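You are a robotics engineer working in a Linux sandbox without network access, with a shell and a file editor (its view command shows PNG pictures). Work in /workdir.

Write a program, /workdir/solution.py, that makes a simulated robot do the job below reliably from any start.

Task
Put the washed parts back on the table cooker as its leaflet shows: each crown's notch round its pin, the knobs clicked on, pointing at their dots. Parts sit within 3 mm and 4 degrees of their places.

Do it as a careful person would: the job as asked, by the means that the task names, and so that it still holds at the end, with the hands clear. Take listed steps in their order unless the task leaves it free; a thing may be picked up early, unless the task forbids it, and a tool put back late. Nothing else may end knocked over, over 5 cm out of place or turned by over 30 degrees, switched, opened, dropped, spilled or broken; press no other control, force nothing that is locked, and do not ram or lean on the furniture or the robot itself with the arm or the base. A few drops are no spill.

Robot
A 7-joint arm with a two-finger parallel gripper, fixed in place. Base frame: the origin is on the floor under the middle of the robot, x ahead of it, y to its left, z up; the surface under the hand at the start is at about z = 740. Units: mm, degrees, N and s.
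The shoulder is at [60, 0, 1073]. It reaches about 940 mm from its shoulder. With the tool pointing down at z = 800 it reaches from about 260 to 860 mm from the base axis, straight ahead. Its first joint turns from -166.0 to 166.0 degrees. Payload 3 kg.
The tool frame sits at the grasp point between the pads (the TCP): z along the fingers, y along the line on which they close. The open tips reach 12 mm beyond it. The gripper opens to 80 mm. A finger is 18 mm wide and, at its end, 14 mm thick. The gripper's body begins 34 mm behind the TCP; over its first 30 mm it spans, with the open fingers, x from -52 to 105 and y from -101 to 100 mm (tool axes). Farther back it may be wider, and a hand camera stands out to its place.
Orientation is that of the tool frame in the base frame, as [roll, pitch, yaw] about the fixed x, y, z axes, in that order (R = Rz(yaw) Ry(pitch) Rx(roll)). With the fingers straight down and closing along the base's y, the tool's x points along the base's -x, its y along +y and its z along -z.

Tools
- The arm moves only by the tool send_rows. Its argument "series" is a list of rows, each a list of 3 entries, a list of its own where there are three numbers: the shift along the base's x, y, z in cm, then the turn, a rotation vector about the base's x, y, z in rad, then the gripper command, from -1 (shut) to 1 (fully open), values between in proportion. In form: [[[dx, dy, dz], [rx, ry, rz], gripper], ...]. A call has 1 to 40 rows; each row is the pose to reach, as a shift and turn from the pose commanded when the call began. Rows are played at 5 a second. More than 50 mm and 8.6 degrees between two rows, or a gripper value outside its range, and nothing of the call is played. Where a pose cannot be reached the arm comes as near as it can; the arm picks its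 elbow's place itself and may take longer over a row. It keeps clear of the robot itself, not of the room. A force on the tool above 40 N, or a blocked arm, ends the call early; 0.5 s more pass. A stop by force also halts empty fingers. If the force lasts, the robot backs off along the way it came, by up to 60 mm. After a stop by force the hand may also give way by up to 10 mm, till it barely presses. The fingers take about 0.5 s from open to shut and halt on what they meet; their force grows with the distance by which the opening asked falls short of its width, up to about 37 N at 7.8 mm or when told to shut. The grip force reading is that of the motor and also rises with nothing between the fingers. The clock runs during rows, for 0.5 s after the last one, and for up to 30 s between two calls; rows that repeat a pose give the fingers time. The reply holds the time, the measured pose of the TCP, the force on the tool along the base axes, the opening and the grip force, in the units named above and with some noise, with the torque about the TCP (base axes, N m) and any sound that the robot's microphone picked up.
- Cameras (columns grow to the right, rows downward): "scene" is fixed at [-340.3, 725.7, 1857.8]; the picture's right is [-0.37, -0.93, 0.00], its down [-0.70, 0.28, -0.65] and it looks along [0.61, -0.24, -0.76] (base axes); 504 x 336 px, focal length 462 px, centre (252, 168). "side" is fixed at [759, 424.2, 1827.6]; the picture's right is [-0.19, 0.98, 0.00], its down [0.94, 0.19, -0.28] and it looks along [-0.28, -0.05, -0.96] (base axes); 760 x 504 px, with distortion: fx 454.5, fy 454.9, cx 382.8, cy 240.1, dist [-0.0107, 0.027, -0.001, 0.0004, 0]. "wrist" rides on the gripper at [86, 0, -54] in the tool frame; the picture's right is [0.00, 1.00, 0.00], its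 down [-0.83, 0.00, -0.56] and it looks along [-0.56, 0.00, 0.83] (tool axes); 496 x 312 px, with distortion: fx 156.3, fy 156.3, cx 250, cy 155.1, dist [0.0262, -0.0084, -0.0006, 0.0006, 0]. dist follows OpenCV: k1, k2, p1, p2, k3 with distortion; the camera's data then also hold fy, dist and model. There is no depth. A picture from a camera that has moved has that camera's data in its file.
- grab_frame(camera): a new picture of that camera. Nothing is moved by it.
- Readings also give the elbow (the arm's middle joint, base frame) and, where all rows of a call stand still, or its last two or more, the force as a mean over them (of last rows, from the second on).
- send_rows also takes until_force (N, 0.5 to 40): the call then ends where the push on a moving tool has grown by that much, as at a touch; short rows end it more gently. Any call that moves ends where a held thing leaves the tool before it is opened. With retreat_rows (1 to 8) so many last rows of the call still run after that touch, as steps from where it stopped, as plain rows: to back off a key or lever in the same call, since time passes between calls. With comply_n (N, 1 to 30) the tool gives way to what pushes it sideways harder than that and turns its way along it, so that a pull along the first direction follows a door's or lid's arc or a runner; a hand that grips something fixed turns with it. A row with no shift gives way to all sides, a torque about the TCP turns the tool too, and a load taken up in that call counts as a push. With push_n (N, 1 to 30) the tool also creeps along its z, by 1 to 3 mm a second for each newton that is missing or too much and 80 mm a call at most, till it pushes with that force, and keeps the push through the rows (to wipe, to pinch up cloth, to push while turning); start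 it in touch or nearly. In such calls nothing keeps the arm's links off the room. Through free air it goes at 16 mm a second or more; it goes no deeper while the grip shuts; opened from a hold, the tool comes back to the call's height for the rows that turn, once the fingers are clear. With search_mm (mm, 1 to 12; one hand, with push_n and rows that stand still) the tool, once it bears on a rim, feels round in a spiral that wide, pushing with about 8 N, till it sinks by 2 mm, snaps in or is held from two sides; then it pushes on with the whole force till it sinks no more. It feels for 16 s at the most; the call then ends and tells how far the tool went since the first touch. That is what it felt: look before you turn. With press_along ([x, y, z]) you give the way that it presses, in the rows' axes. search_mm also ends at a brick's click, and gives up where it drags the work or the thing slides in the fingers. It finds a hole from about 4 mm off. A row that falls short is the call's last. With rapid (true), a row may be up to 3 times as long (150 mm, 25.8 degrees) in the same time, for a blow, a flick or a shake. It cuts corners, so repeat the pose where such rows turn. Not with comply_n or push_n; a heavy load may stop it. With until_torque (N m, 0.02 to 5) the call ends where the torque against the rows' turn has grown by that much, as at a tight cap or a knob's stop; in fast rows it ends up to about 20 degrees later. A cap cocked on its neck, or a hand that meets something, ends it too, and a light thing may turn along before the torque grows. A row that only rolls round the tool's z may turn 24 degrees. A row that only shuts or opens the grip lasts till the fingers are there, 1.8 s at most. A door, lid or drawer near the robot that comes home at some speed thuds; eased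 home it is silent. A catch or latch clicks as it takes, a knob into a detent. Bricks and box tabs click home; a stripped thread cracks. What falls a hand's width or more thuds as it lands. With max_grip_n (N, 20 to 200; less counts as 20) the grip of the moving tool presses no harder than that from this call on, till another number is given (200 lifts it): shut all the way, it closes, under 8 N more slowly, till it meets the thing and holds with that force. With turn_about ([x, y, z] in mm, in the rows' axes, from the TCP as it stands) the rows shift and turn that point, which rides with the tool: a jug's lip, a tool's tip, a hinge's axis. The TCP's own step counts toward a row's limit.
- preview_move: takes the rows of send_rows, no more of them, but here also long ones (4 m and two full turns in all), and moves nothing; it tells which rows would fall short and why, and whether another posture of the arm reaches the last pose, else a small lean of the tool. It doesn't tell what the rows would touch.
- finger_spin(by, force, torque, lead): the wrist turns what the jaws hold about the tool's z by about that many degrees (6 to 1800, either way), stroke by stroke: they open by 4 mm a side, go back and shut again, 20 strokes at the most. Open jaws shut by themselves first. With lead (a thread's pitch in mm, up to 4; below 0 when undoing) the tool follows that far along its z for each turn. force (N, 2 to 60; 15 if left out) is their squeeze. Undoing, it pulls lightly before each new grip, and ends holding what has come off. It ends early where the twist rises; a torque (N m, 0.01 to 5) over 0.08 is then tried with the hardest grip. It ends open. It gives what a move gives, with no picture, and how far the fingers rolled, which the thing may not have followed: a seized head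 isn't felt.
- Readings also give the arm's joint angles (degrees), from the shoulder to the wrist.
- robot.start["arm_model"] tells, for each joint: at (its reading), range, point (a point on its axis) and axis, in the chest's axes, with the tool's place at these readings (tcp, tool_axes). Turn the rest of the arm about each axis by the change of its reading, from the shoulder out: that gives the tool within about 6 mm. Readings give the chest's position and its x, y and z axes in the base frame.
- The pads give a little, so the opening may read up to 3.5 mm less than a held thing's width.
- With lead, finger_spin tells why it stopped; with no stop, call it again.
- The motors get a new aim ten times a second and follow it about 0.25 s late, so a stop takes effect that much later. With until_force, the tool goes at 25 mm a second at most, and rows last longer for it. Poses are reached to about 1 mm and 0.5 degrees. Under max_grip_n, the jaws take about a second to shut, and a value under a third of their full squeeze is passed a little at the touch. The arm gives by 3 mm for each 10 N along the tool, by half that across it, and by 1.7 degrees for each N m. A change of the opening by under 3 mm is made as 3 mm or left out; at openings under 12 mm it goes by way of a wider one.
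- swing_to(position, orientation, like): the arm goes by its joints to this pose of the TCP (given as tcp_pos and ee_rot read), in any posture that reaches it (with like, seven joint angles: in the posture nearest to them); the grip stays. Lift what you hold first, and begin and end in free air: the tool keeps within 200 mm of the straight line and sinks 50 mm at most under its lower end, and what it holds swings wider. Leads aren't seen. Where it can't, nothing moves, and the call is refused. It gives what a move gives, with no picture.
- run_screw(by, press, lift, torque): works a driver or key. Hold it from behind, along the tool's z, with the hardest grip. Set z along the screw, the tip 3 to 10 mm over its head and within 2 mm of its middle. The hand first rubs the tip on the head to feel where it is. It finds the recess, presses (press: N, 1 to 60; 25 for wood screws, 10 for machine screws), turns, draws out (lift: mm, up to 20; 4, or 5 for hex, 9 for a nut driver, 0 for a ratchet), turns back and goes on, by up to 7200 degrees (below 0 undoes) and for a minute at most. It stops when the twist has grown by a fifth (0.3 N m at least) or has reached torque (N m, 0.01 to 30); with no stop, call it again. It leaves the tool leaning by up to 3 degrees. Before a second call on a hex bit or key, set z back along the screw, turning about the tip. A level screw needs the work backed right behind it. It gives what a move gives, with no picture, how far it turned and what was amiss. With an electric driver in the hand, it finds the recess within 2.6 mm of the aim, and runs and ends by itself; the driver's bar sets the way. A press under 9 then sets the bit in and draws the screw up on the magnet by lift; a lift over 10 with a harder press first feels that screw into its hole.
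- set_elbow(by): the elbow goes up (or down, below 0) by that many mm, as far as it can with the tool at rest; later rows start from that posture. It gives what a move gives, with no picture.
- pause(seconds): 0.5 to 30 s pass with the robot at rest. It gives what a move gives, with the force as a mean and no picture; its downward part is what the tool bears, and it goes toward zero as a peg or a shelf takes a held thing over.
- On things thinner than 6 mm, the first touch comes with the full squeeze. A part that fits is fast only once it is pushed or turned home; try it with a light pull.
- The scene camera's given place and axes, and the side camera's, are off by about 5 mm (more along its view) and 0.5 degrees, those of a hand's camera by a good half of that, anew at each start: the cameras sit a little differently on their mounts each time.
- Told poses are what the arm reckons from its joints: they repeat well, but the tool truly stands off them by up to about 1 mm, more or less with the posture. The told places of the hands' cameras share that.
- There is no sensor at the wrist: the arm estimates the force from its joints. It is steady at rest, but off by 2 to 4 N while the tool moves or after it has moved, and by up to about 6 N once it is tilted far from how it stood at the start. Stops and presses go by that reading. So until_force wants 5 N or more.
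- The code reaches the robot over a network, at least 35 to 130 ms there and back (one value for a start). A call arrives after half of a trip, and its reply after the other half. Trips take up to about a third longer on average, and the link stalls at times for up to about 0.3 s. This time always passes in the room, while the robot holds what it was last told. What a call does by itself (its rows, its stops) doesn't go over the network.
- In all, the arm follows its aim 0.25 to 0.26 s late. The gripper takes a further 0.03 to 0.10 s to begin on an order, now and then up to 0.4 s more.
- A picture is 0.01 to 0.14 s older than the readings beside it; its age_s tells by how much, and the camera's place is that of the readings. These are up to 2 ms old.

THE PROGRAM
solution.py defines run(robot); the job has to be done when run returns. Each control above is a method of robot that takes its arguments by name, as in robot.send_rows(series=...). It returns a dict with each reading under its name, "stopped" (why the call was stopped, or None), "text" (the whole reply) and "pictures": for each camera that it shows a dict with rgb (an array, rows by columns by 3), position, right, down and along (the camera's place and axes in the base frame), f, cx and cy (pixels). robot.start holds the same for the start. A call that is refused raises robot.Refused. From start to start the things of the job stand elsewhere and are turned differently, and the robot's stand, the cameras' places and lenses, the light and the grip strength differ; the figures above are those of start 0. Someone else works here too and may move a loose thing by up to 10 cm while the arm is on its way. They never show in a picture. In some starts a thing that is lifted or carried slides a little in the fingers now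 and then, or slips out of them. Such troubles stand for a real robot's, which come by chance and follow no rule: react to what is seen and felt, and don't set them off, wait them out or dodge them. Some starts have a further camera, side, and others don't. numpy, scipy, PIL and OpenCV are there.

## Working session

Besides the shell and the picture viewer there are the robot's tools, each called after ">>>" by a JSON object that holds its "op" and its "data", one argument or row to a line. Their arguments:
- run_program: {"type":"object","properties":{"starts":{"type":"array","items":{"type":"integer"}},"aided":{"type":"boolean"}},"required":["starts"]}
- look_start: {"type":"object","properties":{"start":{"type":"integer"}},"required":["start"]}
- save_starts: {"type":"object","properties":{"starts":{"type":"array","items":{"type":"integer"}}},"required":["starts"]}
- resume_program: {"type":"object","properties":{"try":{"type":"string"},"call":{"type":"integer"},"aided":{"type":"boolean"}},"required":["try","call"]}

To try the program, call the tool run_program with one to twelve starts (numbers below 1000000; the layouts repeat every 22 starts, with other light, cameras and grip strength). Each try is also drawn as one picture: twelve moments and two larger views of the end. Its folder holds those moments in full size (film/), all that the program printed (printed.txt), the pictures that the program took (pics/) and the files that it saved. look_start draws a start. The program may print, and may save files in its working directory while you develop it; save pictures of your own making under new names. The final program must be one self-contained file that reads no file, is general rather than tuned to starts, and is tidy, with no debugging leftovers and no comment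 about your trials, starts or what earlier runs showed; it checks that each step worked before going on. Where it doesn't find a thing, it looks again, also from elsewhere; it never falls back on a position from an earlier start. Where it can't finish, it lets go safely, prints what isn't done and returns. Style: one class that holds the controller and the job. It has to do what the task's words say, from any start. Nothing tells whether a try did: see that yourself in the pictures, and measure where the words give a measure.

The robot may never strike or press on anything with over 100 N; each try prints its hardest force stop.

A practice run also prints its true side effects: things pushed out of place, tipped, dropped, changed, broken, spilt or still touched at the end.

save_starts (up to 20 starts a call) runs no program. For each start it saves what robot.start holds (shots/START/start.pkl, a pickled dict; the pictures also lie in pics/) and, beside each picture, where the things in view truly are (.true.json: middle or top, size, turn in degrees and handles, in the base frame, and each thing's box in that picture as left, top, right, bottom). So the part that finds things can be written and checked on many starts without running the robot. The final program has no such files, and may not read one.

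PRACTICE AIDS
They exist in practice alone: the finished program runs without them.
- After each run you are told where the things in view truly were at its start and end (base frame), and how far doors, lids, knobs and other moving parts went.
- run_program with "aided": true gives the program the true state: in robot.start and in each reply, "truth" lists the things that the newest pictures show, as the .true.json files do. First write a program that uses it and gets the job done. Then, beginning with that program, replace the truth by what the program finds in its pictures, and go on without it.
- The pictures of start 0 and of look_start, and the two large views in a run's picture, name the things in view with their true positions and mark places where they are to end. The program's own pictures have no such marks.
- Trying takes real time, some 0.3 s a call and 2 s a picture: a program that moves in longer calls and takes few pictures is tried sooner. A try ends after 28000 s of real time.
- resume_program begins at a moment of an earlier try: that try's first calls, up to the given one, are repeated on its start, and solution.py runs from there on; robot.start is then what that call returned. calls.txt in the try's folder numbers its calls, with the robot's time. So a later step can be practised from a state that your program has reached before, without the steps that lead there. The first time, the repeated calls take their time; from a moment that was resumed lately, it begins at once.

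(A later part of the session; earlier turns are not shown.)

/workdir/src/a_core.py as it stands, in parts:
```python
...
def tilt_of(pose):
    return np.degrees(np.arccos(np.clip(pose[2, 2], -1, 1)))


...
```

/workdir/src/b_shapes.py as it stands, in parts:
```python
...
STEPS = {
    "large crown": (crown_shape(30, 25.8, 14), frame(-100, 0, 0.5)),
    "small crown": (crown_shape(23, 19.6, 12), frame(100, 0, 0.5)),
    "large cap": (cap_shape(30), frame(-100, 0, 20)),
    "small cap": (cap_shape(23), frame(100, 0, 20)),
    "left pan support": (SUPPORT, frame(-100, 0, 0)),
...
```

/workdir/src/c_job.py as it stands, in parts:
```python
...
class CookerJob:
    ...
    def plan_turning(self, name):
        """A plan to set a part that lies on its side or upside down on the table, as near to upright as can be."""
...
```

```bash
cd /workdir; sed -n 1,420p src/c_job.py
```

```text
# ---------------------------------------------------------------- the job

TABLE = 740.0
SURE = {"cooker": 0.4, "support": 0.45, "ring": 0.42, "cap": 0.52, "crown": 0.4, "knob": 0.55}
"""The share of its edges that a thing has to show to count as seen; the least mistakable come first."""
LYING, LOOSE = (5, 5, 0, 0, 0, 5), (4, 4, 4, 5, 5, 5)
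"""How far a fit may shift and turn a thing that lies on a level top, and one that may lie askew."""
LEVEL_BONUS = 0.08
"""How much better a part has to fit askew than level to be taken as askew."""
EASY = 14
"""The cost up to which a plan is taken as it is."""
NO_PLAN = SimpleNamespace(cost=45, grasp=None)
"""What any plan has to beat."""
PROBES = ((0, 0), (0, 0), (2, 0), (-1, 1.7), (-1, -1.7), (1, 1.7), (-2, 0), (1, -1.7))
"""Where round its place a part is lowered, one after the other, until it sits."""


class CookerJob:
    """Moves the arm, keeps track of the cooker and its parts, and fits them one by one.

    A step that goes wrong raises one of `self.troubles`; the job then frees the hand and tries it anew.
    """

    def __init__(self, robot):
        self.robot = robot
        self.troubles = (RuntimeError, LookupError, robot.Refused)
        self.reading = robot.start
        self.shoulder = np.add(robot.start["chest position"], robot.start["arm_model"]["point"][1])
        self.aim = self.measured()
        self.drift = np.eye(4)
        self.mount_error = np.eye(4)
        self.opening = 80.0
        self.cooker = frame(z=TABLE + COOKER.height)
        self.cooker_known = False
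        self.poses = {}     # loose parts as last seen
        self.homes = {}     # loose parts as first seen
        self.upset = {}     # where parts are that may not lie upright
        self.seated = []
        self.held = None
        self.mishaps = []   # tool poses of grasps that went wrong

    # ------------------------------------------------------------ moving

    def measured(self):
        return frame(*self.reading["tcp_pos"], *self.reading["ee_rot"][::-1])

    @property
    def tool(self):
        """The commanded pose, shifted to agree with the poses that come with the pictures."""
        return self.drift @ self.aim

    @property
    def table(self):
        return raised(self.cooker, -COOKER.height)

    @property
    def safe_height(self):
        return self.cooker[2, 3] + 85

    def on_table(self, pose):
        return frame(*pose[:2, 3], self.table[2, 3])

    def lies_flat(self, pose):
        return tilt_of(pose) < 0.5 and abs(pose[2, 3] - self.table[2, 3]) < 0.5

    def bearing(self, pose):
        return np.degrees(np.arctan2(pose[..., 1, 3] - self.shoulder[1], pose[..., 0, 3] - self.shoulder[0]))

    def heading(self, tool):
        """Where the hand camera faces, counted so that it runs on through the last joint's range."""
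        middle = self.bearing(tool) + 45
        return middle + wrap(yaw_of(tool @ DOWN) - middle)

    def strain(self, tools):
        """A cost that rises near full stretch, a straight wrist and the last joint's stops, with the elbow up."""
        along = tools[..., :3, 2]
        back = tools[..., :3, 3] - 207 * along - self.shoulder
        forearm = unit(back * (1, 1, 0))
        for _ in range(3):
            across = unit(forearm - dot(forearm, along) * along)
            wrist = back - 88 * across
            stretch, out = np.sqrt(dot(wrist, wrist)), unit(wrist * (1, 1, 0))
            under_elbow = np.arccos(np.minimum((stretch + 47600 / stretch) / 785.6, 1)) + 0.211
            tool_slope = np.arctan2(along[..., 2:], dot(along, out))
            bend = np.arcsin(wrist[..., 2:] / stretch) - under_elbow - tool_slope
            slope = tool_slope + np.maximum(bend, 0.2)
            forearm = np.cos(slope) * out + np.sin(slope) * (0, 0, 1)
        wound = np.degrees(np.arctan2(-dot(across, tools[..., :3, 1]), -dot(across, tools[..., :3, 0])))
        cost = 0
        for value, easy, scale, most in ((stretch, 665, 18, 708), (-np.degrees(bend), -10, 5, 20),
                                         (np.abs(wrap(wound - 45)), 120, 20, 152)):
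            cost = cost + np.where(value > most, np.inf, (np.maximum(value - easy, 0) / scale) ** 2)
        return cost[..., 0]

    def way(self, start, end, step, load=DOWN):
        """Tool poses on the way, such that the frame `load` in the tool's goes straight and tilts evenly."""
        first, last = (untwist(tool @ load @ frame(yaw=-yaw_of(tool @ load))) for tool in (start, end))
        yaw, turn = yaw_of(start @ load), self.heading(end) - self.heading(start)
        turn += wrap(yaw_of(end @ load) - yaw - turn)
        angle = abs(turn) + np.linalg.norm((last - first)[3:])
        length = np.linalg.norm((last - first)[:3]) + np.radians(angle) * np.linalg.norm(load[:3, 3])
        shares = np.linspace(0, 1, int(max(length / step, angle / 8)) + 2)[1:]
        return np.array([twist(first + (last - first) * s) @ frame(yaw=yaw + turn * s) @ inverse(load) for s in shares])

    def play(self, poses, **options):
        """Sends poses as rows and returns why the arm stopped early, if it did."""
        for first in range(0, len(poses), 40):
            start, rows = self.tool, []
            for pose in poses[first:first + 40]:
                turn = Rotation.from_matrix(pose[:3, :3] @ start[:3, :3].T).as_rotvec()
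                rows.append([((pose - start)[:3, 3] / 10).tolist(), turn.tolist(), self.opening / 40 - 1])
            self.reading = self.robot.send_rows(series=rows, **options)
            self.aim = inverse(self.drift) @ pose
            error = untwist(inverse(self.aim) @ self.measured())
            astray = self.reading["stopped"] or np.abs(error).max() > 2.5
            self.aim = self.measured() if astray else self.aim @ twist(0.25 * error)
            if self.held and abs(self.reading["finger_gap"] - self.held.gap) > 3.5:
                raise RuntimeError("it slipped in the fingers")
            if astray:
                break
        return self.reading["stopped"]

    def rows_to(self, goals, step):
        poses = [self.tool]
        for goal in goals:
            poses += [*self.way(poses[-1], goal, step, self.held.load if self.held else DOWN), goal]
        return poses[1:]

    def arrived(self, goal, within):
        return np.abs(untwist(inverse(goal) @ self.tool)).max() < within

    def move(self, *goals, step=40.0):
        """Goes through free air from goal to goal, and makes up for a near miss."""
        stop = self.play(self.rows_to(goals, step))
        if not stop and self.arrived(goals[-1], 15) and not self.arrived(goals[-1], 2.5):
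            stop = self.play(self.rows_to(goals[-1:], step))
        if stop or not self.arrived(goals[-1], 5):
            raise RuntimeError(f"the arm didn't arrive ({stop or 'out of reach'})")

    def feel(self, goal, force, step=3.0):
        """Goes slowly towards a goal and tells whether it touched something on the way."""
        return bool(self.play(self.rows_to([goal], step), until_force=force))

    def travel(self, goal):
        """Takes the empty hand up and across, clear of all that stands on the table, to a goal or to above it."""
        way = self.way(self.tool, goal, 100)
        z = self.safe_height + max((way[:, 2, 3] - lowest(HAND, way)).max() - 15, 0)
        self.move(*(at_height(tool, max(tool[2, 3], z)) for tool in (self.tool, goal)))

    def unwind(self):
        """Swings a wrist that has turned over back into the posture of the start, high above the table."""
        joints, start = self.reading["joint angles"], self.robot.start
        if abs(joints[4]) > 90 and joints[5] < 0:
            self.play(self.rows_to([at_height(self.tool, start["tcp_pos"][2])], 40))
            self.reading = self.robot.swing_to(
                position=start["tcp_pos"], orientation=start["ee_rot"], like=start["joint angles"])
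            self.aim = self.measured()

    def grip(self, opening):
        self.opening = float(opening)
        self.play([self.tool] * 2)
        return self.reading["finger_gap"]

    # ------------------------------------------------------------ seeing

    def look(self):
        view = make_view(self.robot.grab_frame(camera="wrist")["pictures"]["wrist"])
        view.tool = view.camera @ inverse(CAMERA_MOUNT)
        view.camera = view.camera @ self.mount_error
        view.screens = [(fingers_shape(round(self.reading["finger_gap"]) - 1), view.tool), (PALM, view.tool)]
        self.drift = frame(*(view.tool[:3, 3] - self.reading["tcp_pos"]))
        return view

    def look_at(self, spot, away, turn=0.0, lean=0.0):
        """Looks at a spot from `away` mm, leaning further in or out where the arm asks for it."""
        self.opening = 80.0
        for lean in sorted(range(-25, 51, 5), key=lambda other: abs(other - lean)):
            tool = frame(*spot[:3, 3], self.bearing(spot), -lean) @ frame(z=away, yaw=turn) @ DOWN
            tool = at_height(tool, max(tool[2, 3], self.safe_height + max(lean - 25, 0) * 2))
            if self.strain(tool) < 3:
                self.travel(tool)
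                return self.look()
        raise LookupError("a spot is too far off to be looked at")

    def look_down_on(self, pose, earlier):
        """Looks from close by and straight above, and from another side than the earlier views."""
        def cost(tool):
            swing = abs(self.heading(tool) - self.heading(self.tool)) / 150
            same = sum(abs(wrap(self.heading(tool) - self.heading(view.tool))) < 70 for view in earlier)
            return swing + 4 * same + self.strain(tool) + self.outreach(tool) + self.crowding(tool, 80, self.things())

        tool = min((frame(*pose[:3, 3], heading) @ frame(71, 0, 78) @ DOWN for heading in range(0, 360, 20)), key=cost)
        self.travel(tool)
        self.feel(tool, 10, step=5)
        return self.look()

    def things(self, but=None):
        """The cooker and the parts whose poses are known, each as its shape and pose."""
        poses = {**self.poses, **{name: self.cooker @ STEPS[name][1] for name in self.seated}}
        return [(COOKER, self.cooker)] + [(STEPS[name][0], pose) for name, pose in poses.items() if name != but]

    def fit(self, shape, pose, views, screens, spread, axes=None):
        """The pose near a given one that fits the views best, and the share of edges that agree."""
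        axes = frame(*pose[:3, 3]) if axes is None else axes
        offset = inverse(axes) @ pose
        step, agreement = align(shape, views, screens, lambda x: [axes @ twist(x) @ offset] * len(views), spread)
        fewest = 0.4 * sum(len(visible_edges(shape, pose, view, []).points) for view in views)
        return axes @ twist(step) @ offset, agreement.sum() / max(len(agreement), fewest, 30)

    def examine(self, shape, pose, views, screens, askew=False):
        """Fits a part of which only the rough place and attitude are known."""
        for steps in np.array([(-4, -2, 0, 2, 4), (-1.2, -0.6, 0, 0.6, 1.2)]):
            if abs(pose[2, 2]) > 0.65:
                turned = [pose @ frame(yaw=yaw) for yaw in shape.turns]
            else:
                turned = [spun(shape, pose, yaw=yaw) for yaw in range(0, 360, 8)]
            pose = best_match(shape, turned, lattice(steps, steps), views, screens)
            if askew:
                tilted = [spun(shape, pose, pitch=pitch, roll=roll) for pitch in 6 * steps for roll in 6 * steps]
                pose = best_match(shape, tilted, lattice(steps, steps, 1.5 * steps), views, screens)
            pose, score = self.fit(shape, pose, views, screens, LOOSE if askew else LYING)
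        return pose, score

    def has_room(self, name, pose, overlap):
        """Whether a part could be at a pose, as far as the table, the other things and the leaflet go."""
        shape = STEPS[name][0]
        return (min(clearance(shape, pose, self.things(but=name)), lowest(shape, pose) - self.table[2, 3]) > -overlap
                and distance(LEAFLET.solids, (inverse(self.cooker) @ middle_of(shape, pose))[None, :3, 3]) > 0)

    def spot(self, name, views, area, span):
        """The best match for an upright part on a level area, leaving out what is known to be something else."""
        shape, others = STEPS[name][0], self.things(but=name)
        votes = [circle_votes(view, area, span, 2, shape.circles) for view in views]
        found = []
        for cell, x, y in peaks(np.max(votes, axis=0), span, 2, 12):
            pose = area @ frame(x, y)
            if len(found) < 4 and all(apart(pose, other) > 15 for _, other in others) and self.has_room(name, pose, 2.5):
                view = views[np.argmax([each[cell] for each in votes])]
                found.append(self.examine(shape, pose, [view], others))
                if found[-1][1] > SURE[shape.kind] + 0.15:
                    break
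        return max(found, key=lambda match: match[1], default=(None, 0))

    def weigh(self, name, guess, views):
        """The best match for a part near a guess: level in each of its rests, or askew and either way up."""
        shape, others = STEPS[name][0], self.things(but=name)
        middle = middle_of(shape, guess)
        over_cooker = distance(COOKER.solids, (inverse(self.cooker) @ raised(self.on_table(middle), 30))[None, :3, 3]) < 0
        ground = raised(self.on_table(middle), COOKER.height * over_cooker)
        starts = [(ground @ set_down(shape, rest), False) for rest in shape.rests if apart(ground, middle) < 50]
        starts += [(guess, True), (guess @ frame(z=2 * shape.circles[0][1]) @ OVERTURNED, True)][:len(shape.rests)]
        found = []
        for start, askew in starts:
            pose, score = self.examine(shape, start, views, others, askew)
            found.append((pose, (score - LEVEL_BONUS * askew) * self.has_room(name, pose, 4)))
        return max(found, key=lambda match: match[1])

    def spot_anyhow(self, name, views, near, span):
        """The best match for a part that may lie in any attitude, on top of something or leaning on it."""
        shape, area = STEPS[name][0], self.on_table(near)
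        heights = np.r_[0:25:6, COOKER.height + np.arange(0, 50, 6)]
        votes = np.array([sum(circle_votes(view, raised(area, z), span, 3, shape.circles) for view in views)
                          for z in heights])
        guesses = [area @ frame(x, y, heights[votes.argmax(0)[cell]]) for cell, x, y in peaks(votes.max(0), span, 3, 14)]
        found = []
        for guess in [near] * (tilt_of(near) > 60) + guesses:
            if len(found) < 6 and self.has_room(name, guess, 12):
                found.append(self.weigh(name, guess, views))
                if found[-1][1] > SURE[shape.kind] + 0.15:
                    break
        return max(found, key=lambda match: match[1], default=(None, 0))

    def find_cooker(self):
        """Tries what the cameras take for the cooker; failing that, looks round with the hand."""
        area, span = frame(300, 0, self.cooker[2, 3]), (700, 1000)
        views = [make_view(picture) for picture in self.robot.start["pictures"].values()]
        for bearing in (0, 40, -40, 80, -80):
            guesses = [guess for view in views for guess in cooker_guesses(view, area, span, 4)]
            for pose, _ in sorted(guesses, key=lambda guess: -guess[1])[:3]:
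                with suppress(LookupError):
                    if self.confirm_cooker(pose):
                        return self.calibrate()
            views = [self.look_at(frame(yaw=bearing) @ frame(550, 0, TABLE), 330),
                     make_view(self.robot.grab_frame(camera="scene")["pictures"]["scene"])]
        raise RuntimeError("it wasn't found")

    def confirm_cooker(self, guess):
        if not 300 < np.linalg.norm(guess[:2, 3] - self.shoulder[:2]) < 960:
            return False
        view = self.look_at(guess, 240)
        near = cooker_guesses(view, guess, (260, 260), 2)[0][0]
        matches = [self.fit(COOKER, pose, [view], self.fitted_on(pose), (5, 5, 3, 0, 0, 2))
                   for pose in (near, near @ frame(yaw=180), guess)]
        pose, score = max(matches, key=lambda match: match[1])
        if score > SURE["cooker"]:
            self.cooker = at_height(pose, guess[2, 3])
        return score > SURE["cooker"]

    def fitted_on(self, cooker):
        return [(STEPS[name][0], cooker @ STEPS[name][1]) for name in self.seated]

    def calibrate(self):
        """Measures the cooker's pose and the camera's seat on the hand together, from all round."""
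        views = [self.look_at(self.cooker @ frame(0, -45), away, turn, lean)
                 for away, turn, lean in ((130, -85, 0), (110, 0, 25), (170, 85, 0), (120, 165, 0), (100, 0, -15))]

        def poses_for(x):
            return [view.camera @ inverse(view.camera @ twist(x[:6])) @ self.cooker @ twist(x[6:]) for view in views]

        x, agreement = align(COOKER, views, self.fitted_on(self.cooker), poses_for,
                             (4, 4, 4, 1, 1, 1, 5, 5, 1, 0, 0, 2), (8, 6, 4, 3, 2, 1.5, 1.5))
        if agreement.mean() < SURE["cooker"]:
            raise RuntimeError("the views of it don't agree")
        self.mount_error = self.mount_error @ twist(x[:6])
        self.cooker = self.cooker @ twist(x[6:])
        self.cooker_known = True

    def survey(self, turn=0):
        """Looks over the table round the cooker for all parts that are still to be fitted."""
        views = [self.look_at(self.table @ frame(x, y), 270, turn) for x, y in ((320, -120), (0, -230), (-320, -120))]
        self.poses = {}
        for name in sorted(STEPS, key=lambda name: list(SURE).index(STEPS[name][0].kind)):
            if name not in self.seated:
                pose, score = self.spot(name, views, self.table @ frame(0, -30), (560, 360))
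                if score > 0.8 * SURE[STEPS[name][0].kind]:
                    self.poses[name] = pose

    def study_crown(self, shape, pose, screens, views):
        """Adds views from above until a crown's notch is clear; gives its pose and a score."""
        above = []
        for _ in range(3):
            above.append(self.look_down_on(pose, above))
            pose, score = self.examine(shape, pose, above, screens)
            pose, lead = notch_of(shape, pose, above)
            if lead > 0.6:
                break
        views += above
        return pose, (score + 0.1 * min(lead, 1)) * (lead > 0.25)

    def measure(self, name, near, turn):
        """The pose of a part that lies upright on the table near a spot, and the fit's score."""
        shape, others, near = STEPS[name][0], self.things(but=name), self.on_table(near)
        views = [self.look_at(near, 140, turn)]
        pose, score = self.spot(name, views, near, (200, 200))
        if score > 0.8 * SURE[shape.kind]:
            if shape.kind == "crown":
                return self.study_crown(shape, pose, others, [])
            if apart(pose, near) > 30 or score < SURE[shape.kind] + 0.1:
                return self.examine(shape, pose, views + [self.look_at(pose, 120, turn + 60)], others)
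        return pose, score

    def rummage(self, name, near, turn):
        """The pose of a part that lies anyhow near a spot, and the fit's score."""
        shape = STEPS[name][0]
        views = [self.look_at(self.on_table(near), 230, turn + side) for side in (-40, 100)]
        pose, score = self.spot_anyhow(name, views, near, (210, 210))
        if score > 0.5 * SURE[shape.kind]:
            pose, score = self.weigh(name, pose, [self.look_at(pose, 110, turn + side) for side in (130, 45, -40)])
            if shape.kind == "crown" and score > 0.8 * SURE["crown"] and self.lies_flat(pose):
                return self.study_crown(shape, pose, self.things(but=name), [])
        return pose, score

    def leads(self, name):
        """Spots to look for a part at: where it or its like was last seen or lost, what a survey finds, all round."""
        if name in self.poses:
            yield self.poses.pop(name), 0
        for other, spot in list(self.upset.items()):
            if STEPS[other][0] is STEPS[name][0]:
                yield spot, 0
        for turn, x in ((0, 0), (30, -190), (-30, 190)):
            self.survey(turn)
            if name in self.poses:
                yield self.poses.pop(name), turn
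            yield self.cooker @ frame(x, -90), turn

    def locate(self, name):
        """Finds and measures a loose part."""
        for near, turn in self.leads(name):
            for method in (self.rummage, self.measure)[::1 if name in self.upset else -1]:
                with suppress(LookupError):
                    pose, score = method(name, near, turn)
                    if score > SURE[STEPS[name][0].kind]:
                        self.poses[name] = self.upset[name] = pose
                        if self.lies_flat(pose):
                            del self.upset[name]
                            self.homes.setdefault(name, pose)
                        return
        raise RuntimeError("it wasn't found")

    # ------------------------------------------------------------ planning

    def stoop(self, tools):
        """A cost that rises as the hand or the fingertips come near to the table."""
        return sum((np.maximum(self.table[2, 3] + wanted - lowest(shape, tools), 0) / scale) ** 3
                   for shape, wanted, scale in ((HAND, 16, 4.5), (fingers_shape(40), 1.5, 1)))

    def crowding(self, tool, opening, things):
        """A cost that rises as the hand or its open fingers come near to things."""
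        return sum((max(wanted - clearance(shape, tool, things, wanted), 0) / scale) ** 3
                   for shape, wanted, scale in ((HAND, 16, 4.5), (fingers_shape(round(opening)), 7, 2.5)))

    def known_table(self):
        """The corners, in the cooker's frame, of the stretch of table that the cooker and the parts took up."""
        things = [(COOKER, self.cooker)] + [(STEPS[name][0], pose) for name, pose in self.homes.items()]
        points = np.vstack([carry(inverse(self.cooker) @ pose, shape.hull) for shape, pose in things])
        return points.min(0)[:2], points.max(0)[:2]

    def outreach(self, tool):
        """A cost for reaching sideways past the parts, and for a grasp like one that went wrong."""
        (left, _), (right, _) = self.known_table()
        xs = carry(inverse(self.cooker) @ tool, HAND.hull)[:, 0]
        alike = sum(apart(tool, other) < 30 and np.linalg.norm(untwist(inverse(other) @ tool)[3:]) < 25
                    for other in self.mishaps)
        return (max(left - xs.min(), xs.max() - right, 0) / 30) ** 2 + 5 * alike

    def plan(self, name, start, ends, grasps, best=NO_PLAN, extra=0.0):
        """The cheapest grasp that suits a pose of the part and one of the poses it may go to, if it beats `best`."""
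        things = self.things(but=name) + [(LEAFLET, self.cooker)]
```

```bash
cd /workdir; sed -n 420,900p src/c_job.py
```

```text
        things = self.things(but=name) + [(LEAFLET, self.cooker)]
        tools = np.array([grasp.tool for grasp in grasps])
        picks, puts = start @ tools, np.array(ends)[:, None] @ tools
        costs = (extra + np.array([grasp.cost for grasp in grasps]) + self.strain(picks) + self.stoop(picks)
                 + self.strain(puts) + self.stoop(puts) + np.abs(self.heading(puts) - self.heading(picks)) / 150)
        at_pick = {}
        for e, g in zip(*np.unravel_index(np.argsort(costs, axis=None)[:np.sum(costs < best.cost)], costs.shape)):
            grasp, pick, put, cost = grasps[g], picks[g], puts[e, g], costs[e, g]
            if cost < best.cost and g not in at_pick:
                at_pick[g] = self.outreach(pick) + self.crowding(pick, grasp.opening, things)
            cost += at_pick.get(g, 0)
            if cost < best.cost:
                cost += self.outreach(put) + self.crowding(put, grasp.opening, things)
            if cost < best.cost:
                load = inverse(grasp.tool) if tilt_of(start) < 60 else DOWN
                cost += self.strain(self.way(*(at_height(tool, self.safe_height) for tool in (pick, put)), 60, load)).max() / 4
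            if cost < best.cost:
                best = SimpleNamespace(cost=cost, grasp=grasp, end=ends[e], load=load)
        return best

    def free_spots(self, name, room):
        """A few free spots on the known stretch of table, those near the part and with `room` round them first."""
        shape, others = STEPS[name][0], self.things(but=name) + [(LEAFLET, self.cooker)]
        low, high = self.known_table()
        rated = []
        for x, y, _ in lattice(*map(np.arange, low + shape.radius, high - shape.radius + 1, (20, 20))):
            spot = self.table @ frame(x, y)
            free = clearance(shape, spot, others, room)
            if free > 10:
                rated.append((apart(spot, self.poses[name]) + 4 * (room - free), spot))
        spots = []
        for _, spot in sorted(rated, key=lambda pair: pair[0]):
            if len(spots) < 12 and all(apart(spot, other) > 35 for other in spots):
                spots.append(spot)
        return spots

    def plan_fitting(self, name, start, best=NO_PLAN):
        shape, place = STEPS[name]
        ends = [self.cooker @ place @ frame(yaw=yaw) for yaw in range(0, 360, shape.period or 45)]
        return self.plan(name, start, ends, grasps_of(shape, firm=True), best)

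    def plan_laying(self, name, best):
        """A plan to lay a part flat on the table, where and turned so that it is easy to fit."""
        shape, easy = STEPS[name][0], SimpleNamespace(cost=0.6 * EASY, grasp=None)
        for spot in self.free_spots(name, 25):
            rests = [spot @ frame(yaw=yaw) for yaw in range(0, shape.period or 1, 30)]
            rests = [rest @ frame(yaw=yaw) for rest in rests if self.plan_fitting(name, rest, easy).grasp
                     for yaw in range(0, 360, shape.period or 45)]
            if rests:
                best = self.plan(name, self.poses[name], rests, grasps_of(shape, firm=False), best)
            if best.cost < EASY:
                break
        return best

    def plan_turning(self, name):
        """A plan to set a part that lies on its side or upside down on the table, as near to upright as can be."""
        shape, start, best = STEPS[name][0], self.poses[name], NO_PLAN
        level = np.degrees(np.arctan2(*np.round(start[2, 1::-1], 2)))
        spots, grasps = self.free_spots(name, 60)[:6], turning_grasps(shape)
        for (stage, tilt), heading in product(enumerate(shape.stages), range(0, 360, 30)):
            axes = frame(yaw=level + heading)
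            turned = [SimpleNamespace(**{**vars(grasp), "tool": axes @ grasp.tool}) for grasp in grasps]
            turned = [grasp for grasp in turned if self.stoop(start @ grasp.tool) < best.cost]
            rest = set_down(shape, frame(pitch=tilt) @ inverse(axes))
            ends = [spot @ frame(yaw=yaw) @ rest for spot in spots for yaw in range(0, 360, 30)]
            extra = 6 * stage + 14 * (tilt > tilt_of(start) - 20) + abs(wrap(heading, 180)) / 45
            if turned and ends:
                best = self.plan(name, start, ends, turned, best, extra)
        return best

    # ------------------------------------------------------------ handling a part

    def pick(self, name, plan):
        """Takes a part, with a look on the way down and one at how it then sits in the fingers."""
        shape, others, start, grasp = STEPS[name][0], self.things(but=name), self.poses[name], plan.grasp
        self.mishaps.append(start @ grasp.tool)
        self.opening = grasp.opening
        above = withdrawn(start @ grasp.tool, 40)
        self.travel(above)
        bumped = self.feel(above, 10, step=5)
        pose, score = self.fit(shape, start, [self.look()], others, LYING)
        if score < 0.75 * SURE[shape.kind] and not bumped:
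            raise RuntimeError("it isn't where it was")
        goal = pose @ grasp.tool
        bumped = bumped or self.feel(withdrawn(goal, 8), 10, step=5) or self.feel(goal, 8, step=2)
        if not self.arrived(goal, 2.5 if bumped else 4):
            raise RuntimeError("the hand didn't get down to it")
        if abs(self.grip(0) - grasp.width) > 4:
            raise RuntimeError("the fingers didn't shut on it as they should")
        view = self.look()
        seen, score = self.fit(shape, pose, [view], others, LYING)
        in_hand = inverse(view.tool) @ (seen if score > 0.75 * SURE[shape.kind] else pose)
        if shape is KNOB:
            in_hand[:3, :3] = grasp.tool[:3, :3].T
        self.mishaps.pop()
        del self.poses[name]
        self.held = SimpleNamespace(name=name, shape=shape, grasp=grasp, pose=in_hand, gap=self.reading["finger_gap"],
                                    load=plan.load, start=pose, way_back=pose if self.lies_flat(start) else plan.end)

    def holding_at(self, pose):
        """The tool pose that puts the held part at a pose."""
        return pose @ inverse(self.held.pose)

    def bring(self, goal):
        """Carries the held part to a tool pose, as low as the table and what stands between allow."""
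        held, things = self.held, self.things()
        margins = ((held.shape, held.pose, 11 + 0.2 * held.shape.radius), (HAND, np.eye(4), 6),
                   (fingers_shape(round(held.gap)), np.eye(4), 6))
        for z in np.arange(max(self.tool[2, 3] + 6, goal[2, 3]), self.safe_height + 70, 5):
            start, end = at_height(self.tool, z), at_height(goal, z)
            way = self.way(start, end, 25, held.load)
            if all(lowest(shape, way @ offset).min() > self.table[2, 3] + 5
                   and all(clearance(shape, tool @ offset, things, margin) >= margin for tool in way)
                   for shape, offset, margin in margins):
                break
        self.move(start, end, goal, step=30)

    def check_hold(self, view):
        """Measures where the part sits in the fingers now, in case it has slid or swung there."""
        held = self.held
        axes = frame(*view.tool[:3, 3], yaw_of(view.tool @ DOWN))
        before, swing = view.tool @ held.pose, 4 * held.shape.give[4]
        swung = [axes @ frame(pitch=pitch) @ inverse(axes) @ before for pitch in np.arange(-swing, swing + 1, 2)]
        match = best_match(held.shape, swung, lattice(zs=np.arange(-12, 7)), [view], [])
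        match, score = self.fit(held.shape, match, [view], [], held.shape.give, axes)
        moved = np.linalg.norm(carry(match, held.shape.wire) - carry(before, held.shape.wire), axis=1).max()
        if moved > 1.5 and score > self.fit(held.shape, before, [view], [], np.zeros(6))[1] + 0.05:
            held.pose = inverse(view.tool) @ match

    def check_cooker(self, view):
        """The cooker's pose as seen in the same picture as the held part."""
        screens = self.things()[1:] + [(self.held.shape, view.tool @ self.held.pose)]
        pose, score = self.fit(COOKER, self.cooker, [view], screens, (1, 1, 0, 0, 0, 0.2))
        if score < 0.6 * SURE["cooker"] or apart(pose, self.cooker) > 4:
            self.cooker_known = False
            raise RuntimeError("the cooker isn't where it was")
        return pose

    def misfit(self, name, pose):
        """How far a part is from its place: sideways, upwards, in tilt and in turn."""
        shape, place = STEPS[name]
        off = inverse(self.cooker @ place) @ pose
        turn = abs(wrap(yaw_of(off), shape.period)) if shape.period else 0.0
        return np.array([np.hypot(*off[:2, 3]), off[2, 3], tilt_of(off), turn])

    def find_hole(self, target):
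        """Lets the held part feel round for its hole or spindle, and then sets it straight."""
        self.play([self.tool] * 2, push_n=8, search_mm=4, press_along=[0, 0, -1])
        straight = frame(*(self.tool @ self.held.pose)[:3, 3] + [0, 0, 0.4], yaw_of(target))
        self.play(self.rows_to([self.holding_at(straight)], 10))

    def click_on(self):
        """Presses the held knob home; if no click is heard, a light pull tells whether it is fast."""
        self.feel(raised(self.tool, -14), 25, step=2)
        return "snap" in str(self.reading.get("heard")) or self.feel(raised(self.tool, 5), 6, step=1)

    def seat(self, name, end):
        """Lowers the held part onto its place until it sits there, and lets go."""
        held, place = self.held, inverse(self.cooker) @ end
        searches = held.shape.kind in ("crown", "knob")
        entry = 22 if held.shape is KNOB else 15
        self.bring(raised(self.holding_at(end), entry + 10))
        for x, y in PROBES[:3 if searches else None]:
            view = self.look()
            self.check_hold(view)
            target = self.check_cooker(view) @ frame(x, y) @ place
            goal = self.holding_at(target)
            self.move(raised(goal, entry - 4), step=10)
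            self.feel(raised(goal, -7), 8)
            if searches and self.tool[2, 3] - goal[2, 3] > 2.2:
                self.find_hole(target)
            self.check_hold(self.look())
            misfit = self.misfit(name, self.tool @ held.pose)
            if held.shape is KNOB:
                if np.all(misfit < (4, 7, 6, 2.5)) and self.click_on():
                    return self.let_go()
            elif np.all(misfit < (4, 2, 4, 2.5)):
                return self.let_go()
            self.move(raised(self.tool, 10), raised(goal, entry + 10), step=10)
        raise RuntimeError("it wouldn't sit in its place")

    def lay(self, rest):
        """Sets the held part down on the table and lets go."""
        name, goal = self.held.name, self.holding_at(rest)
        self.bring(raised(goal, 12 if apart(goal, self.tool) > 60 else 8))
        self.feel(raised(goal, -12), 8, step=2)
        self.let_go()
        self.poses[name] = rest
        if self.lies_flat(rest):
            self.upset.pop(name, None)

    def let_go(self):
        """Opens the fingers and leaves upwards, or backwards from a part that may tip towards the hand."""
        held, self.held = self.held, None
        pose = self.poses[held.name] = self.tool @ held.pose
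        self.grip(max(held.grasp.opening - 3, held.gap + 10))
        self.move(raised(self.tool, 45) if tilt_of(pose) < 20 else self.tool @ frame(z=-45), step=15)

    def sits(self, name, views):
        """Whether the views show a part in its place."""
        (shape, place), others = STEPS[name], self.things(but=name)
        pose, score = self.fit(shape, self.cooker @ place, views, others, LYING)
        askew, askew_score = self.fit(shape, pose, views, others, LOOSE)
        if askew_score > score + LEVEL_BONUS:
            pose, score = askew, askew_score
        return score > 0.7 * SURE[shape.kind] and np.all(self.misfit(name, pose) < (2.8, 2.5, 5, 3.5))

    def check_place(self, name):
        """Looks from two sides at a part that was let go, and tells whether it sits as it should."""
        shape, pose = STEPS[name][0], self.poses[name]
        views = [self.look()]
        if shape.kind == "crown":
            pose, score = self.study_crown(shape, self.cooker @ STEPS[name][1], self.things(but=name), views)
            if not score or self.misfit(name, pose)[3] > 3.5:
                return False
        else:
            turn = self.heading(self.tool) - self.bearing(self.tool)
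            views.append(self.look_at(pose, 110, turn + (90 if turn < 45 else -90)))
        return self.sits(name, views)

    def free_hand(self):
        """Lays what is still held on the table, opens the fingers and goes up."""
        held, self.held = self.held, None
        if held and self.grip(0) > 2:
            self.held, held.gap = held, self.reading["finger_gap"]
            self.lay(held.way_back)
        elif held:
            self.upset[held.name] = self.on_table((held.start + self.tool) / 2)
        elif self.reading["finger_gap"] > 2:
            self.grip(min(max(self.opening, self.reading["finger_gap"] + 12), 80))
        self.unwind()
        self.travel(self.tool)
        self.grip(80)

    # ------------------------------------------------------------ the steps

    def prepare(self):
        self.find_cooker()
        self.survey()
        for left, right in (("left pan support", "right pan support"), ("left knob", "right knob")):
            if left in self.poses and right in self.poses:
                self.poses[left], self.poses[right] = sorted(
                    (self.poses[left], self.poses[right]), key=lambda pose: (inverse(self.cooker) @ pose)[0, 3])
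        self.homes = dict(self.poses)

    def take_a_step(self, name):
        """Fits a loose part, or lays it where it is nearer to being fitted; tells whether it was fitted."""
        self.locate(name)
        start, knob = self.poses[name], STEPS[name][0] is KNOB
        if not knob and np.all(self.misfit(name, start)[:3] < (3, 3, 6)) and self.check_place(name):
            return True
        plan = fitting = self.plan_fitting(name, start) if self.lies_flat(start) else NO_PLAN
        if tilt_of(start) > 60:
            plan = self.plan_turning(name)
        elif fitting.cost > EASY:
            plan = self.plan_laying(name, fitting)
        if plan is NO_PLAN:
            raise RuntimeError("it can't be reached")
        self.pick(name, plan)
        if plan is not fitting:
            self.lay(plan.end)
            return False
        self.seat(name, plan.end)
        if not knob and not self.check_place(name):
            self.upset[name] = self.poses[name]
            raise RuntimeError("it doesn't sit as it should")
        return True

    def fit_part(self, name):
        if not self.cooker_known:
            self.find_cooker()
        if not any(self.take_a_step(name) for _ in range(5)):
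            raise RuntimeError("it won't lie so that it can be fitted")
        del self.poses[name]
        self.upset.pop(name, None)
        self.seated.append(name)

    def inspect(self):
        """Looks the finished cooker over and tells which parts aren't in their places."""
        views = [self.look_at(self.cooker @ frame(x, -60), 130, turn) for x, turn in ((70, 120), (0, 30), (-70, -60))]
        return [name for name in self.seated if STEPS[name][0].kind != "crown" and not self.sits(name, views)]

    def insist(self, what, step, *arguments, tries=8):
        for _ in range(tries):
            try:
                step(*arguments)
                return True
            except self.troubles as trouble:
                print(f"{what}: {trouble}")
            for _ in range(3):
                with suppress(*self.troubles):
                    self.free_hand()
                    break
        return False

    def run(self):
        amiss = []
        if self.insist("cooker", self.prepare, tries=3) and all(self.insist(name, self.fit_part, name) for name in STEPS):
            with suppress(*self.troubles):
                amiss = self.inspect()
        with suppress(*self.troubles):
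            self.travel(at_height(self.tool, self.safe_height + 80))
        missing = [name for name in STEPS if name not in self.seated or name in amiss]
        print("Not done: " + ", ".join(missing) if missing else "All parts are in their places.")


def run(robot):
    CookerJob(robot).run()
```

```bash
cd /workdir; cat dev/build.sh dev/hooks.py dev/lib.py dev/show.py dev/tr.py
```

```text
#!/bin/bash
cd /workdir; cat src/a_core.py src/b_shapes.py src/c_job.py > dev/sol.py
if [ "$1" = final ]; then cp dev/sol.py solution.py; else cat dev/sol.py dev/hooks.py $1 > solution.py; fi
python3 -c "import solution" && wc -l solution.py


# ---- development hooks
import pickle,time,traceback
np.set_printoptions(suppress=True,precision=2,linewidth=200)
class Dev(CookerJob):
    def __init__(s,r):
        super().__init__(r);s.log=[];s.fits=[];s.f=open('trace.txt','w');s.name='';s.t0=time.process_time()
    def say(s,*a): print('%5.0f'%s.reading['time_s'],*a,file=s.f,flush=True)
    def play(s,poses,**o):
        try: return super().play(poses,**o)
        finally:
            d=s.reading;r=d['stopped']
            if r or d.get('heard') or (o and s.held): s.say('  play',*o.values(),len(poses),'z %.1f want %.1f'%(s.tool[2,3],poses[-1][2,3]),'gap',d['finger_gap'],d.get('heard') or '',d.get('the tool went since the first touch') or '',(r or '').replace('the force on the tool changed by as much as was asked','TOUCH').split(';')[0][8:90])
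    def grip(s,o):
        r=super().grip(o)
        if o==0: s.say('  grip',o,r,s.reading['grip_force'])
        return r
    def look(s):
        g=s.robot.grab_frame;keep={}
        class R:
            def grab_frame(_,**k): keep['o']=g(**k);return keep['o']
        r=s.robot;s.robot=R()
        try: v=super().look()
        finally: s.robot=r
        c=dict(keep['o']['pictures']['wrist']);v.n=len(s.log)
        c.update(truth=keep['o'].get('truth'),gap=s.reading['finger_gap'],tcp=s.reading['tcp_pos'],rot=s.reading['ee_rot'],name=s.name,by=[f.name for f in traceback.extract_stack()[:-1] if f.name in CookerJob.__dict__],
                 cooker=s.cooker,mount=s.mount_error,poses=dict(s.poses),seated=list(s.seated),held=s.held and s.held.pose,t=s.reading['time_s'],q=s.reading['joint angles'])
        s.log.append(c);return v
    def fit(s,shape,pose,views,screens,spread,axes=None):
        p,sc=super().fit(shape,pose,views,screens,spread,axes);by=traceback.extract_stack()[-2].name
        s.fits.append(dict(kind=shape.kind,r=getattr(shape,'radius',0),pose=p,score=sc,views=[getattr(v,'n',-1) for v in views],by=by))
        if by!='examine': s.say('  fit',by,shape.kind,s.fits[-1]['views'],untwist(inverse(pose)@p).round(1),'%.2f'%sc)
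        return p,sc
    def examine(s,shape,pose,views,screens,askew=False):
        p,sc=super().examine(shape,pose,views,screens,askew)
        s.say('  examine',shape.kind,shape.radius,[getattr(v,'n',-1) for v in views],p[:3,3].round(1),'%.1f'%yaw_of(p),('ASKEW' if askew else '')+(' tilt %.0f'%tilt_of(p) if askew or tilt_of(p)>1 else ''),'%.2f'%sc);return p,sc
    def calibrate(s):
        super().calibrate();s.say('calib',untwist(s.mount_error),s.cooker[:3,3],'%.2f'%yaw_of(s.cooker))
    def check_hold(s,view):
        b=s.held.pose;super().check_hold(view)
        if s.held.pose is not b: s.say('  SLID',untwist(s.held.pose@inverse(b)).round(1))
    def pick(s,name,plan):
        g=plan.grasp
        pick=s.poses[name]@g.tool;put=plan.end@g.tool;th=s.things(but=name)
        s.say(' plan %.1f head %.0f -> %.0f lean %.0f %.0f z %.0f w %.0f strain %.1f %.1f stoop %.1f %.1f out %.1f'%(plan.cost,s.heading(pick)-yaw_of(s.cooker),s.heading(put)-yaw_of(s.cooker),180-tilt_of(pick),180-tilt_of(put),g.tool[2,3],g.width,s.strain(pick),s.strain(put),s.stoop(pick),s.stoop(put),s.outreach(pick)),
              'clear',np.array([clearance(h,t,th) for t in(pick,put) for h in(HAND,fingers_shape(round(g.opening)))]).round(0),'LAY %s tilt %.0f -> %.0f'%((inverse(s.cooker)@plan.end)[:2,3].round(0),tilt_of(s.poses[name]),tilt_of(plan.end)) if lowest(STEPS[name][0],plan.end)<780 else '','cpu %.0f'%(time.process_time()-s.t0))
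        return super().pick(name,plan)
    def unwind(s):
        q=s.reading['joint angles'];super().unwind()
        if q!=s.reading['joint angles']: s.say('  UNWOUND',q,s.reading['joint angles'],s.reading['stopped'])
    def locate(s,name):
        super().locate(name);p=s.poses[name];c=s.log[-1];T=c['truth'];T=(T['things'] if isinstance(T,dict) else T) or []
        m=middle_of(STEPS[name][0],p)[:3,3];T=sorted(T,key=lambda t:np.linalg.norm(t['centre']-m))[:1]
        s.say(' located',m.round(1),'yaw %.0f tilt %.0f'%(yaw_of(p),tilt_of(p)),[(t['name'],t['centre'],t['yaw'],t['tilt']) for t in T])
    def misfit(s,name,pose):
        m=super().misfit(name,pose);s.say('  misfit',m.round(1));return m
    def fit_part(s,name,*a):
        s.name=name;s.say('==',name,'cpu %.0f'%(time.process_time()-s.t0))
        try: return super().fit_part(name,*a)
        except Exception as e: s.say('!!',e);raise
    def inspect(s):
        s.name='inspect';s.say('== inspect');return super().inspect()
_notch=notch_of
def notch_of(*a):
    p,l=_notch(*a);DEV.say('  notch %.1f lead %.2f'%(yaw_of(p),l));return p,l
def run(robot):
    global DEV
    d=DEV=globals().get('X',Dev)(robot)
    try: d.run()
    finally:
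        d.say('end cpu %.0f'%(time.process_time()-d.t0))
        pickle.dump(dict(log=d.log,fits=d.fits,cooker=d.cooker,mount=d.mount_error,poses=d.poses),open('log.pkl','wb'))
import sys,pickle,time,re,glob,os
exec(open('/workdir/dev/sol.py').read())
np.set_printoptions(suppress=True,precision=2,linewidth=200)
def loadrun(r):
    d=glob.glob('/workdir/runs/%03d_*'%r)[0] if isinstance(r,int) else r
    return pickle.load(open(d+'/log.pkl','rb'))
def view_of(L,n):
    c=L['log'][n];v=make_view(c);v.tool=v.camera@inverse(CAMERA_MOUNT);v.camera=v.camera@L['mount'];v.n=n
    v.screens=[(fingers_shape(round(c['gap'])-1),v.tool),(PALM,v.tool)];return v
def gam(im,g=.8,p=99.5): return (np.clip(im/max(1,np.percentile(im,p)),0,1)**g*255).astype(np.uint8)
def grid(ims,n):
    h=max(i.shape[0] for i in ims); w=max(i.shape[1] for i in ims)
    ims=[np.pad(i if i.ndim==3 else np.dstack([i]*3),((0,h-i.shape[0]),(0,w-i.shape[1]),(0,0))) for i in ims]
    while len(ims)%n: ims.append(np.zeros_like(ims[0]))
    return np.vstack([np.hstack(ims[r:r+n]) for r in range(0,len(ims),n)])
def save(p,im): cv2.imwrite('/workdir/v/'+p,im[:,:,::-1] if im.ndim==3 else im)
def label(im,t):
    im=np.ascontiguousarray(im);cv2.putText(im,t,(3,14),0,.45,(0,0,0),3);cv2.putText(im,t,(3,14),0,.45,(255,255,0),1);return im
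def overlay(shape,pose,v,screens=(),size=330,text='',pad=10,dots=True):
    px=project(v,pose,shape.wire);lo=px.min(0)-pad;hi=px.max(0)+pad;c=(lo+hi)/2;s=size/(hi-lo).max()
    M=np.array([[s,0,size/2-s*c[0]],[0,s,size/2-s*c[1]]])
    im=gam(np.maximum(cv2.warpAffine(v.rgb,M,(size,size),flags=cv2.INTER_CUBIC),0))
    if dots:
        e=visible_edges(shape,pose,v,list(screens));off,w=edge_offsets(v,e,1.5);a=w*np.exp(-(off/.9)**2)
        for p,k in zip(e.pixels@M[:,:2].T+M[:,2],a): cv2.circle(im,tuple(np.round(p*4).astype(int)),4,(0,255,0) if k>.4 else(255,0,0),-1,cv2.LINE_AA,2)
    return label(im[::-1,::-1],text)
def tru(c):
    T=c['truth'];return (T['things'] if isinstance(T,dict) else T) or []
def true_cooker(L):
    for c in L['log']:
        for t in tru(c):
            if t['name']=='table cooker': return frame(*t['centre'][:2],802,t['yaw'])@frame(0,16.2)
TN={'large crown':'large burner crown','small crown':'small burner crown','large cap':'large burner cap','small cap':'small burner cap','left pan support':'pan support','right pan support':'pan support','coffee pot ring':'coffee pot ring','left knob':'cooker knob','right knob':'cooker knob'}
def job_of(L,n):
    c=L['log'][n];st=pickle.load(open('/workdir/shots/0/start.pkl','rb'));J=CookerJob(SimpleNamespace(start=st,Refused=KeyError))
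    J.cooker=L['cooker'];J.mount_error=L['mount'];J.poses={k:p for k,p in c['poses'].items() if p[2,3]<790}
    J.seated=c.get('seated') or [k for k,p in c['poses'].items() if p[2,3]>790];J.homes={k:p for k,p in next(c for c in L['log'] if len(c['poses'])>6)['poses'].items()};return J
def true_of(c,name,near):
    T=[t for t in tru(c) if t['name']==TN[name]]
    return min(T,key=lambda t:np.linalg.norm(t['centre']-near[:3,3])) if T else None
exec(open('/workdir/dev/lib.py').read())
# show.py run name [first last]: every fit of a part
L=loadrun('runs/'+sys.argv[1]);ims=[];lo,hi=(int(sys.argv[3]),int(sys.argv[4])) if len(sys.argv)>3 else(0,999)
shapes={(s.kind,s.radius):s for s,_ in STEPS.values()};seen={}
for f in L['fits']:
    n=f['views'][-1]
    if f['kind']==sys.argv[2] and lo<=n<=hi and (f['by']!='examine' or f['score']>.3): seen[(n,f['by'])]=f
for (n,by),f in seen.items():
    sh=COOKER if f['kind']=='cooker' else shapes[(f['kind'],f['r'])]
    ims.append(overlay(sh,f['pose'],view_of(L,n),text='%d %s %.2f'%(n,by,f['score']),size=300,pad=14))
save(sys.argv[5] if len(sys.argv)>5 else 'a.png',grid(ims[:30],6))
exec(open('/workdir/dev/lib.py').read())
L=loadrun('runs/'+sys.argv[1]);key=sys.argv[2]
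for n in range(int(sys.argv[3]),int(sys.argv[4])+1):
    c=L['log'][n];T=c['truth'];T=T['things'] if isinstance(T,dict) else T
    tool=frame(*c['tcp'],*c['rot'][::-1]);s=''
    for t in T or []:
        if key in t['name']: s+=' | %s yaw %s tilt %s %s in tool %s'%(t['centre'],t.get('yaw'),t.get('tilt'),t.get('foot_top_z'),carry(inverse(tool),np.array(t['centre'])).round(1))
    print(n,c['by'][-1],c['tcp'],c['gap'],s)
```

```bash
cd /workdir; python3 - <<'E'
s=open('src/c_job.py').read()
s=s.replace("""        if tilt_of(start) > 60:
            plan = self.plan_turning(name)""","""        if tilt_of(start) > 60 and STEPS[name][0].stages:
            plan = self.plan_turning(name)""")
open('src/c_job.py','w').write(s)
E
dev/build.sh
```

```text
1347 solution.py
```

>>> {"op": "run_program", "data": {
  "starts": [7,14],
  "aided": true
}}

```text
start 7: the program ran to its end; ended at 424 s after 226 calls; force stops 0; side effects: none; picture: runs/022_start7/film.png
truly, at the start (base frame, mm): large burner crown middle [304.0, 369.0, 752.0], turned 64.0 degrees; large burner cap middle [542.0, 109.0, 745.0], turned 90.0 degrees; pan support middle [462.0, 563.0, 762.0], turned 25.0 degrees; small burner crown middle [471.0, 177.0, 752.0], turned -97.0 degrees; small burner cap middle [372.0, 283.0, 745.0], turned -46.0 degrees; pan support middle [910.0, 125.0, 762.0], turned -29.0 degrees; coffee pot ring middle [739.0, 11.0, 746.0], turned 132.0 degrees; cooker knob middle [431.0, 257.0, 752.0], turned -138.0 degrees; cooker knob middle [617.0, 25.0, 752.0], turned -157.0 degrees
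truly, at the end (base frame, mm): large burner crown middle [589.0, 384.0, 815.0], turned -45.0 degrees; large burner cap middle [589.0, 384.0, 827.0], turned 90.0 degrees; pan support middle [589.0, 383.0, 824.0], turned 45.0 degrees; small burner crown middle [730.0, 242.0, 815.0], turned -45.0 degrees; small burner cap middle [729.0, 242.0, 827.0], turned -46.0 degrees; pan support middle [730.0, 242.0, 824.0], turned -45.0 degrees; coffee pot ring middle [730.0, 242.0, 846.0], turned -165.0 degrees; cooker knob middle [544.0, 261.0, 814.0], turned -45.0 degrees; cooker knob middle [607.0, 197.0, 814.0], turned -45.0 degrees; table cooker middle [648.0, 301.0, 780.0], turned -45.0 degrees; cooker leaflet middle [911.0, 436.0, 873.0], turned -47.0 degrees; glass peg middle [270.0, 588.0, 801.0], turned 135.0 degrees; glass peg middle [302.0, 620.0, 801.0], turned 135.0 degrees; glass peg middle [238.0, 556.0, 801.0], turned 135.0 degrees; divider middle [333.0, 651.0, 800.0], turned -45.0 degrees; divider middle [365.0, 683.0, 800.0], turned -45.0 degrees
All parts are in their places.

start 14: the program crashed; ended at 84 s after 38 calls; force stops 0; side effects: none; picture: runs/022_start14/film.png
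truly, at the start (base frame, mm): large burner crown middle [140.0, 545.0, 752.0], turned -152.0 degrees; large burner cap middle [448.0, 264.0, 745.0], turned 136.0 degrees; pan support middle [395.0, 771.0, 762.0], turned 42.0 degrees; small burner crown middle [418.0, 342.0, 752.0], turned -40.0 degrees; small burner cap middle [280.0, 453.0, 745.0], turned -20.0 degrees; pan support middle [800.0, 302.0, 762.0], turned -31.0 degrees; coffee pot ring middle [662.0, 172.0, 746.0], turned -21.0 degrees; cooker knob middle [365.0, 381.0, 752.0], turned 18.0 degrees; cooker knob middle [545.0, 206.0, 752.0], turned -45.0 degrees; table cooker middle [542.0, 478.0, 780.0], turned -45.0 degrees
truly, at the end (base frame, mm): large burner crown middle [241.0, 559.0, 752.0], turned -119.0 degrees; large burner cap middle [448.0, 264.0, 745.0], turned 136.0 degrees; pan support middle [395.0, 771.0, 762.0], turned 42.0 degrees; small burner crown middle [418.0, 342.0, 752.0], turned -40.0 degrees; small burner cap middle [280.0, 453.0, 745.0], turned -20.0 degrees; pan support middle [800.0, 302.0, 762.0], turned -31.0 degrees; coffee pot ring middle [662.0, 172.0, 746.0], turned -21.0 degrees; cooker knob middle [365.0, 381.0, 752.0], turned 18.0 degrees; cooker knob middle [545.0, 206.0, 752.0], turned -45.0 degrees; glass peg middle [132.0, 733.0, 801.0], turned 135.0 degrees; glass peg middle [164.0, 765.0, 801.0], turned 135.0 degrees; drain stopper middle [65.0, 673.0, 752.0], turned 135.0 degrees; glass peg middle [196.0, 797.0, 801.0], turned 135.0 degrees; divider middle [227.0, 828.0, 800.0], turned -45.0 degrees; peg block middle [196.0, 797.0, 753.0], turned -45.0 degrees; peg tip middle [1.0, 737.0, 750.0], turned 135.0 degrees
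large crown: it slipped in the fingers
Traceback (most recent call last):
  File "solution.py", line 1344, in run
    try: d.run()
         ~~~~~^^
  File "solution.py", line 1264, in run
    if self.insist("cooker", self.prepare, tries=3) and all(self.insist(name, self.fit_part, name) for name in STEPS):
                                                        ~~~^^^^^^^^^^^^^^^^^^^^^^^^^^^^^^^^^^^^^^^^^^^^^^^^^^^^^^^^^^
  File "solution.py", line 1264, in <genexpr>
    if self.insist("cooker", self.prepare, tries=3) and all(self.insist(name, self.fit_part, name) for name in STEPS):
                                                            ~~~~~~~~~~~^^^^^^^^^^^^^^^^^^^^^^^^^^^
  File "solution.py", line 1252, in insist
    step(*arguments)
    ~~~~^^^^^^^^^^^^
  File "solution.py", line 1334, in fit_part
    try: return super().fit_part(name,*a)
                ~~~~~~~~~~~~~~~~^^^^^^^^^
  File "solution.py", line 1238, in fit_part
    if not any(self.take_a_step(name) for _ in range(5)):
           ~~~^^^^^^^^^^^^^^^^^^^^^^^^^^^^^^^^^^^^^^^^^^
  File "solution.py", line 1238, in <genexpr>
    if not any(self.take_a_step(name) for _ in range(5)):
               ~~~~~~~~~~~~~~~~^^^^^^
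  File "solution.py", line 1214, in take_a_step
    self.locate(name)
    ~~~~~~~~~~~^^^^^^
  File "solution.py", line 1327, in locate
    super().locate(name);p=s.poses[name];c=s.log[-1];T=c['truth'];T=(T['things'] if isinstance(T,dict) else T) or []
    ~~~~~~~~~~~~~~^^^^^^
  File "solution.py", line 930, in locate
    pose, score = method(name, near, turn)
                  ~~~~~~^^^^^^^^^^^^^^^^^^
  File "solution.py", line 905, in rummage
    pose, score = self.spot_anyhow(name, views, near, (210, 210))
                  ~~~~~~~~~~~~~~~~^^^^^^^^^^^^^^^^^^^^^^^^^^^^^^^
  File "solution.py", line 815, in spot_anyhow
    for guess in [near] * (tilt_of(near) > 60) + guesses:
                 ~~~~~~~^~~~~~~~~~~~~~~~~~~~~~
TypeError: can't multiply sequence by non-int of type 'numpy.bool'
```

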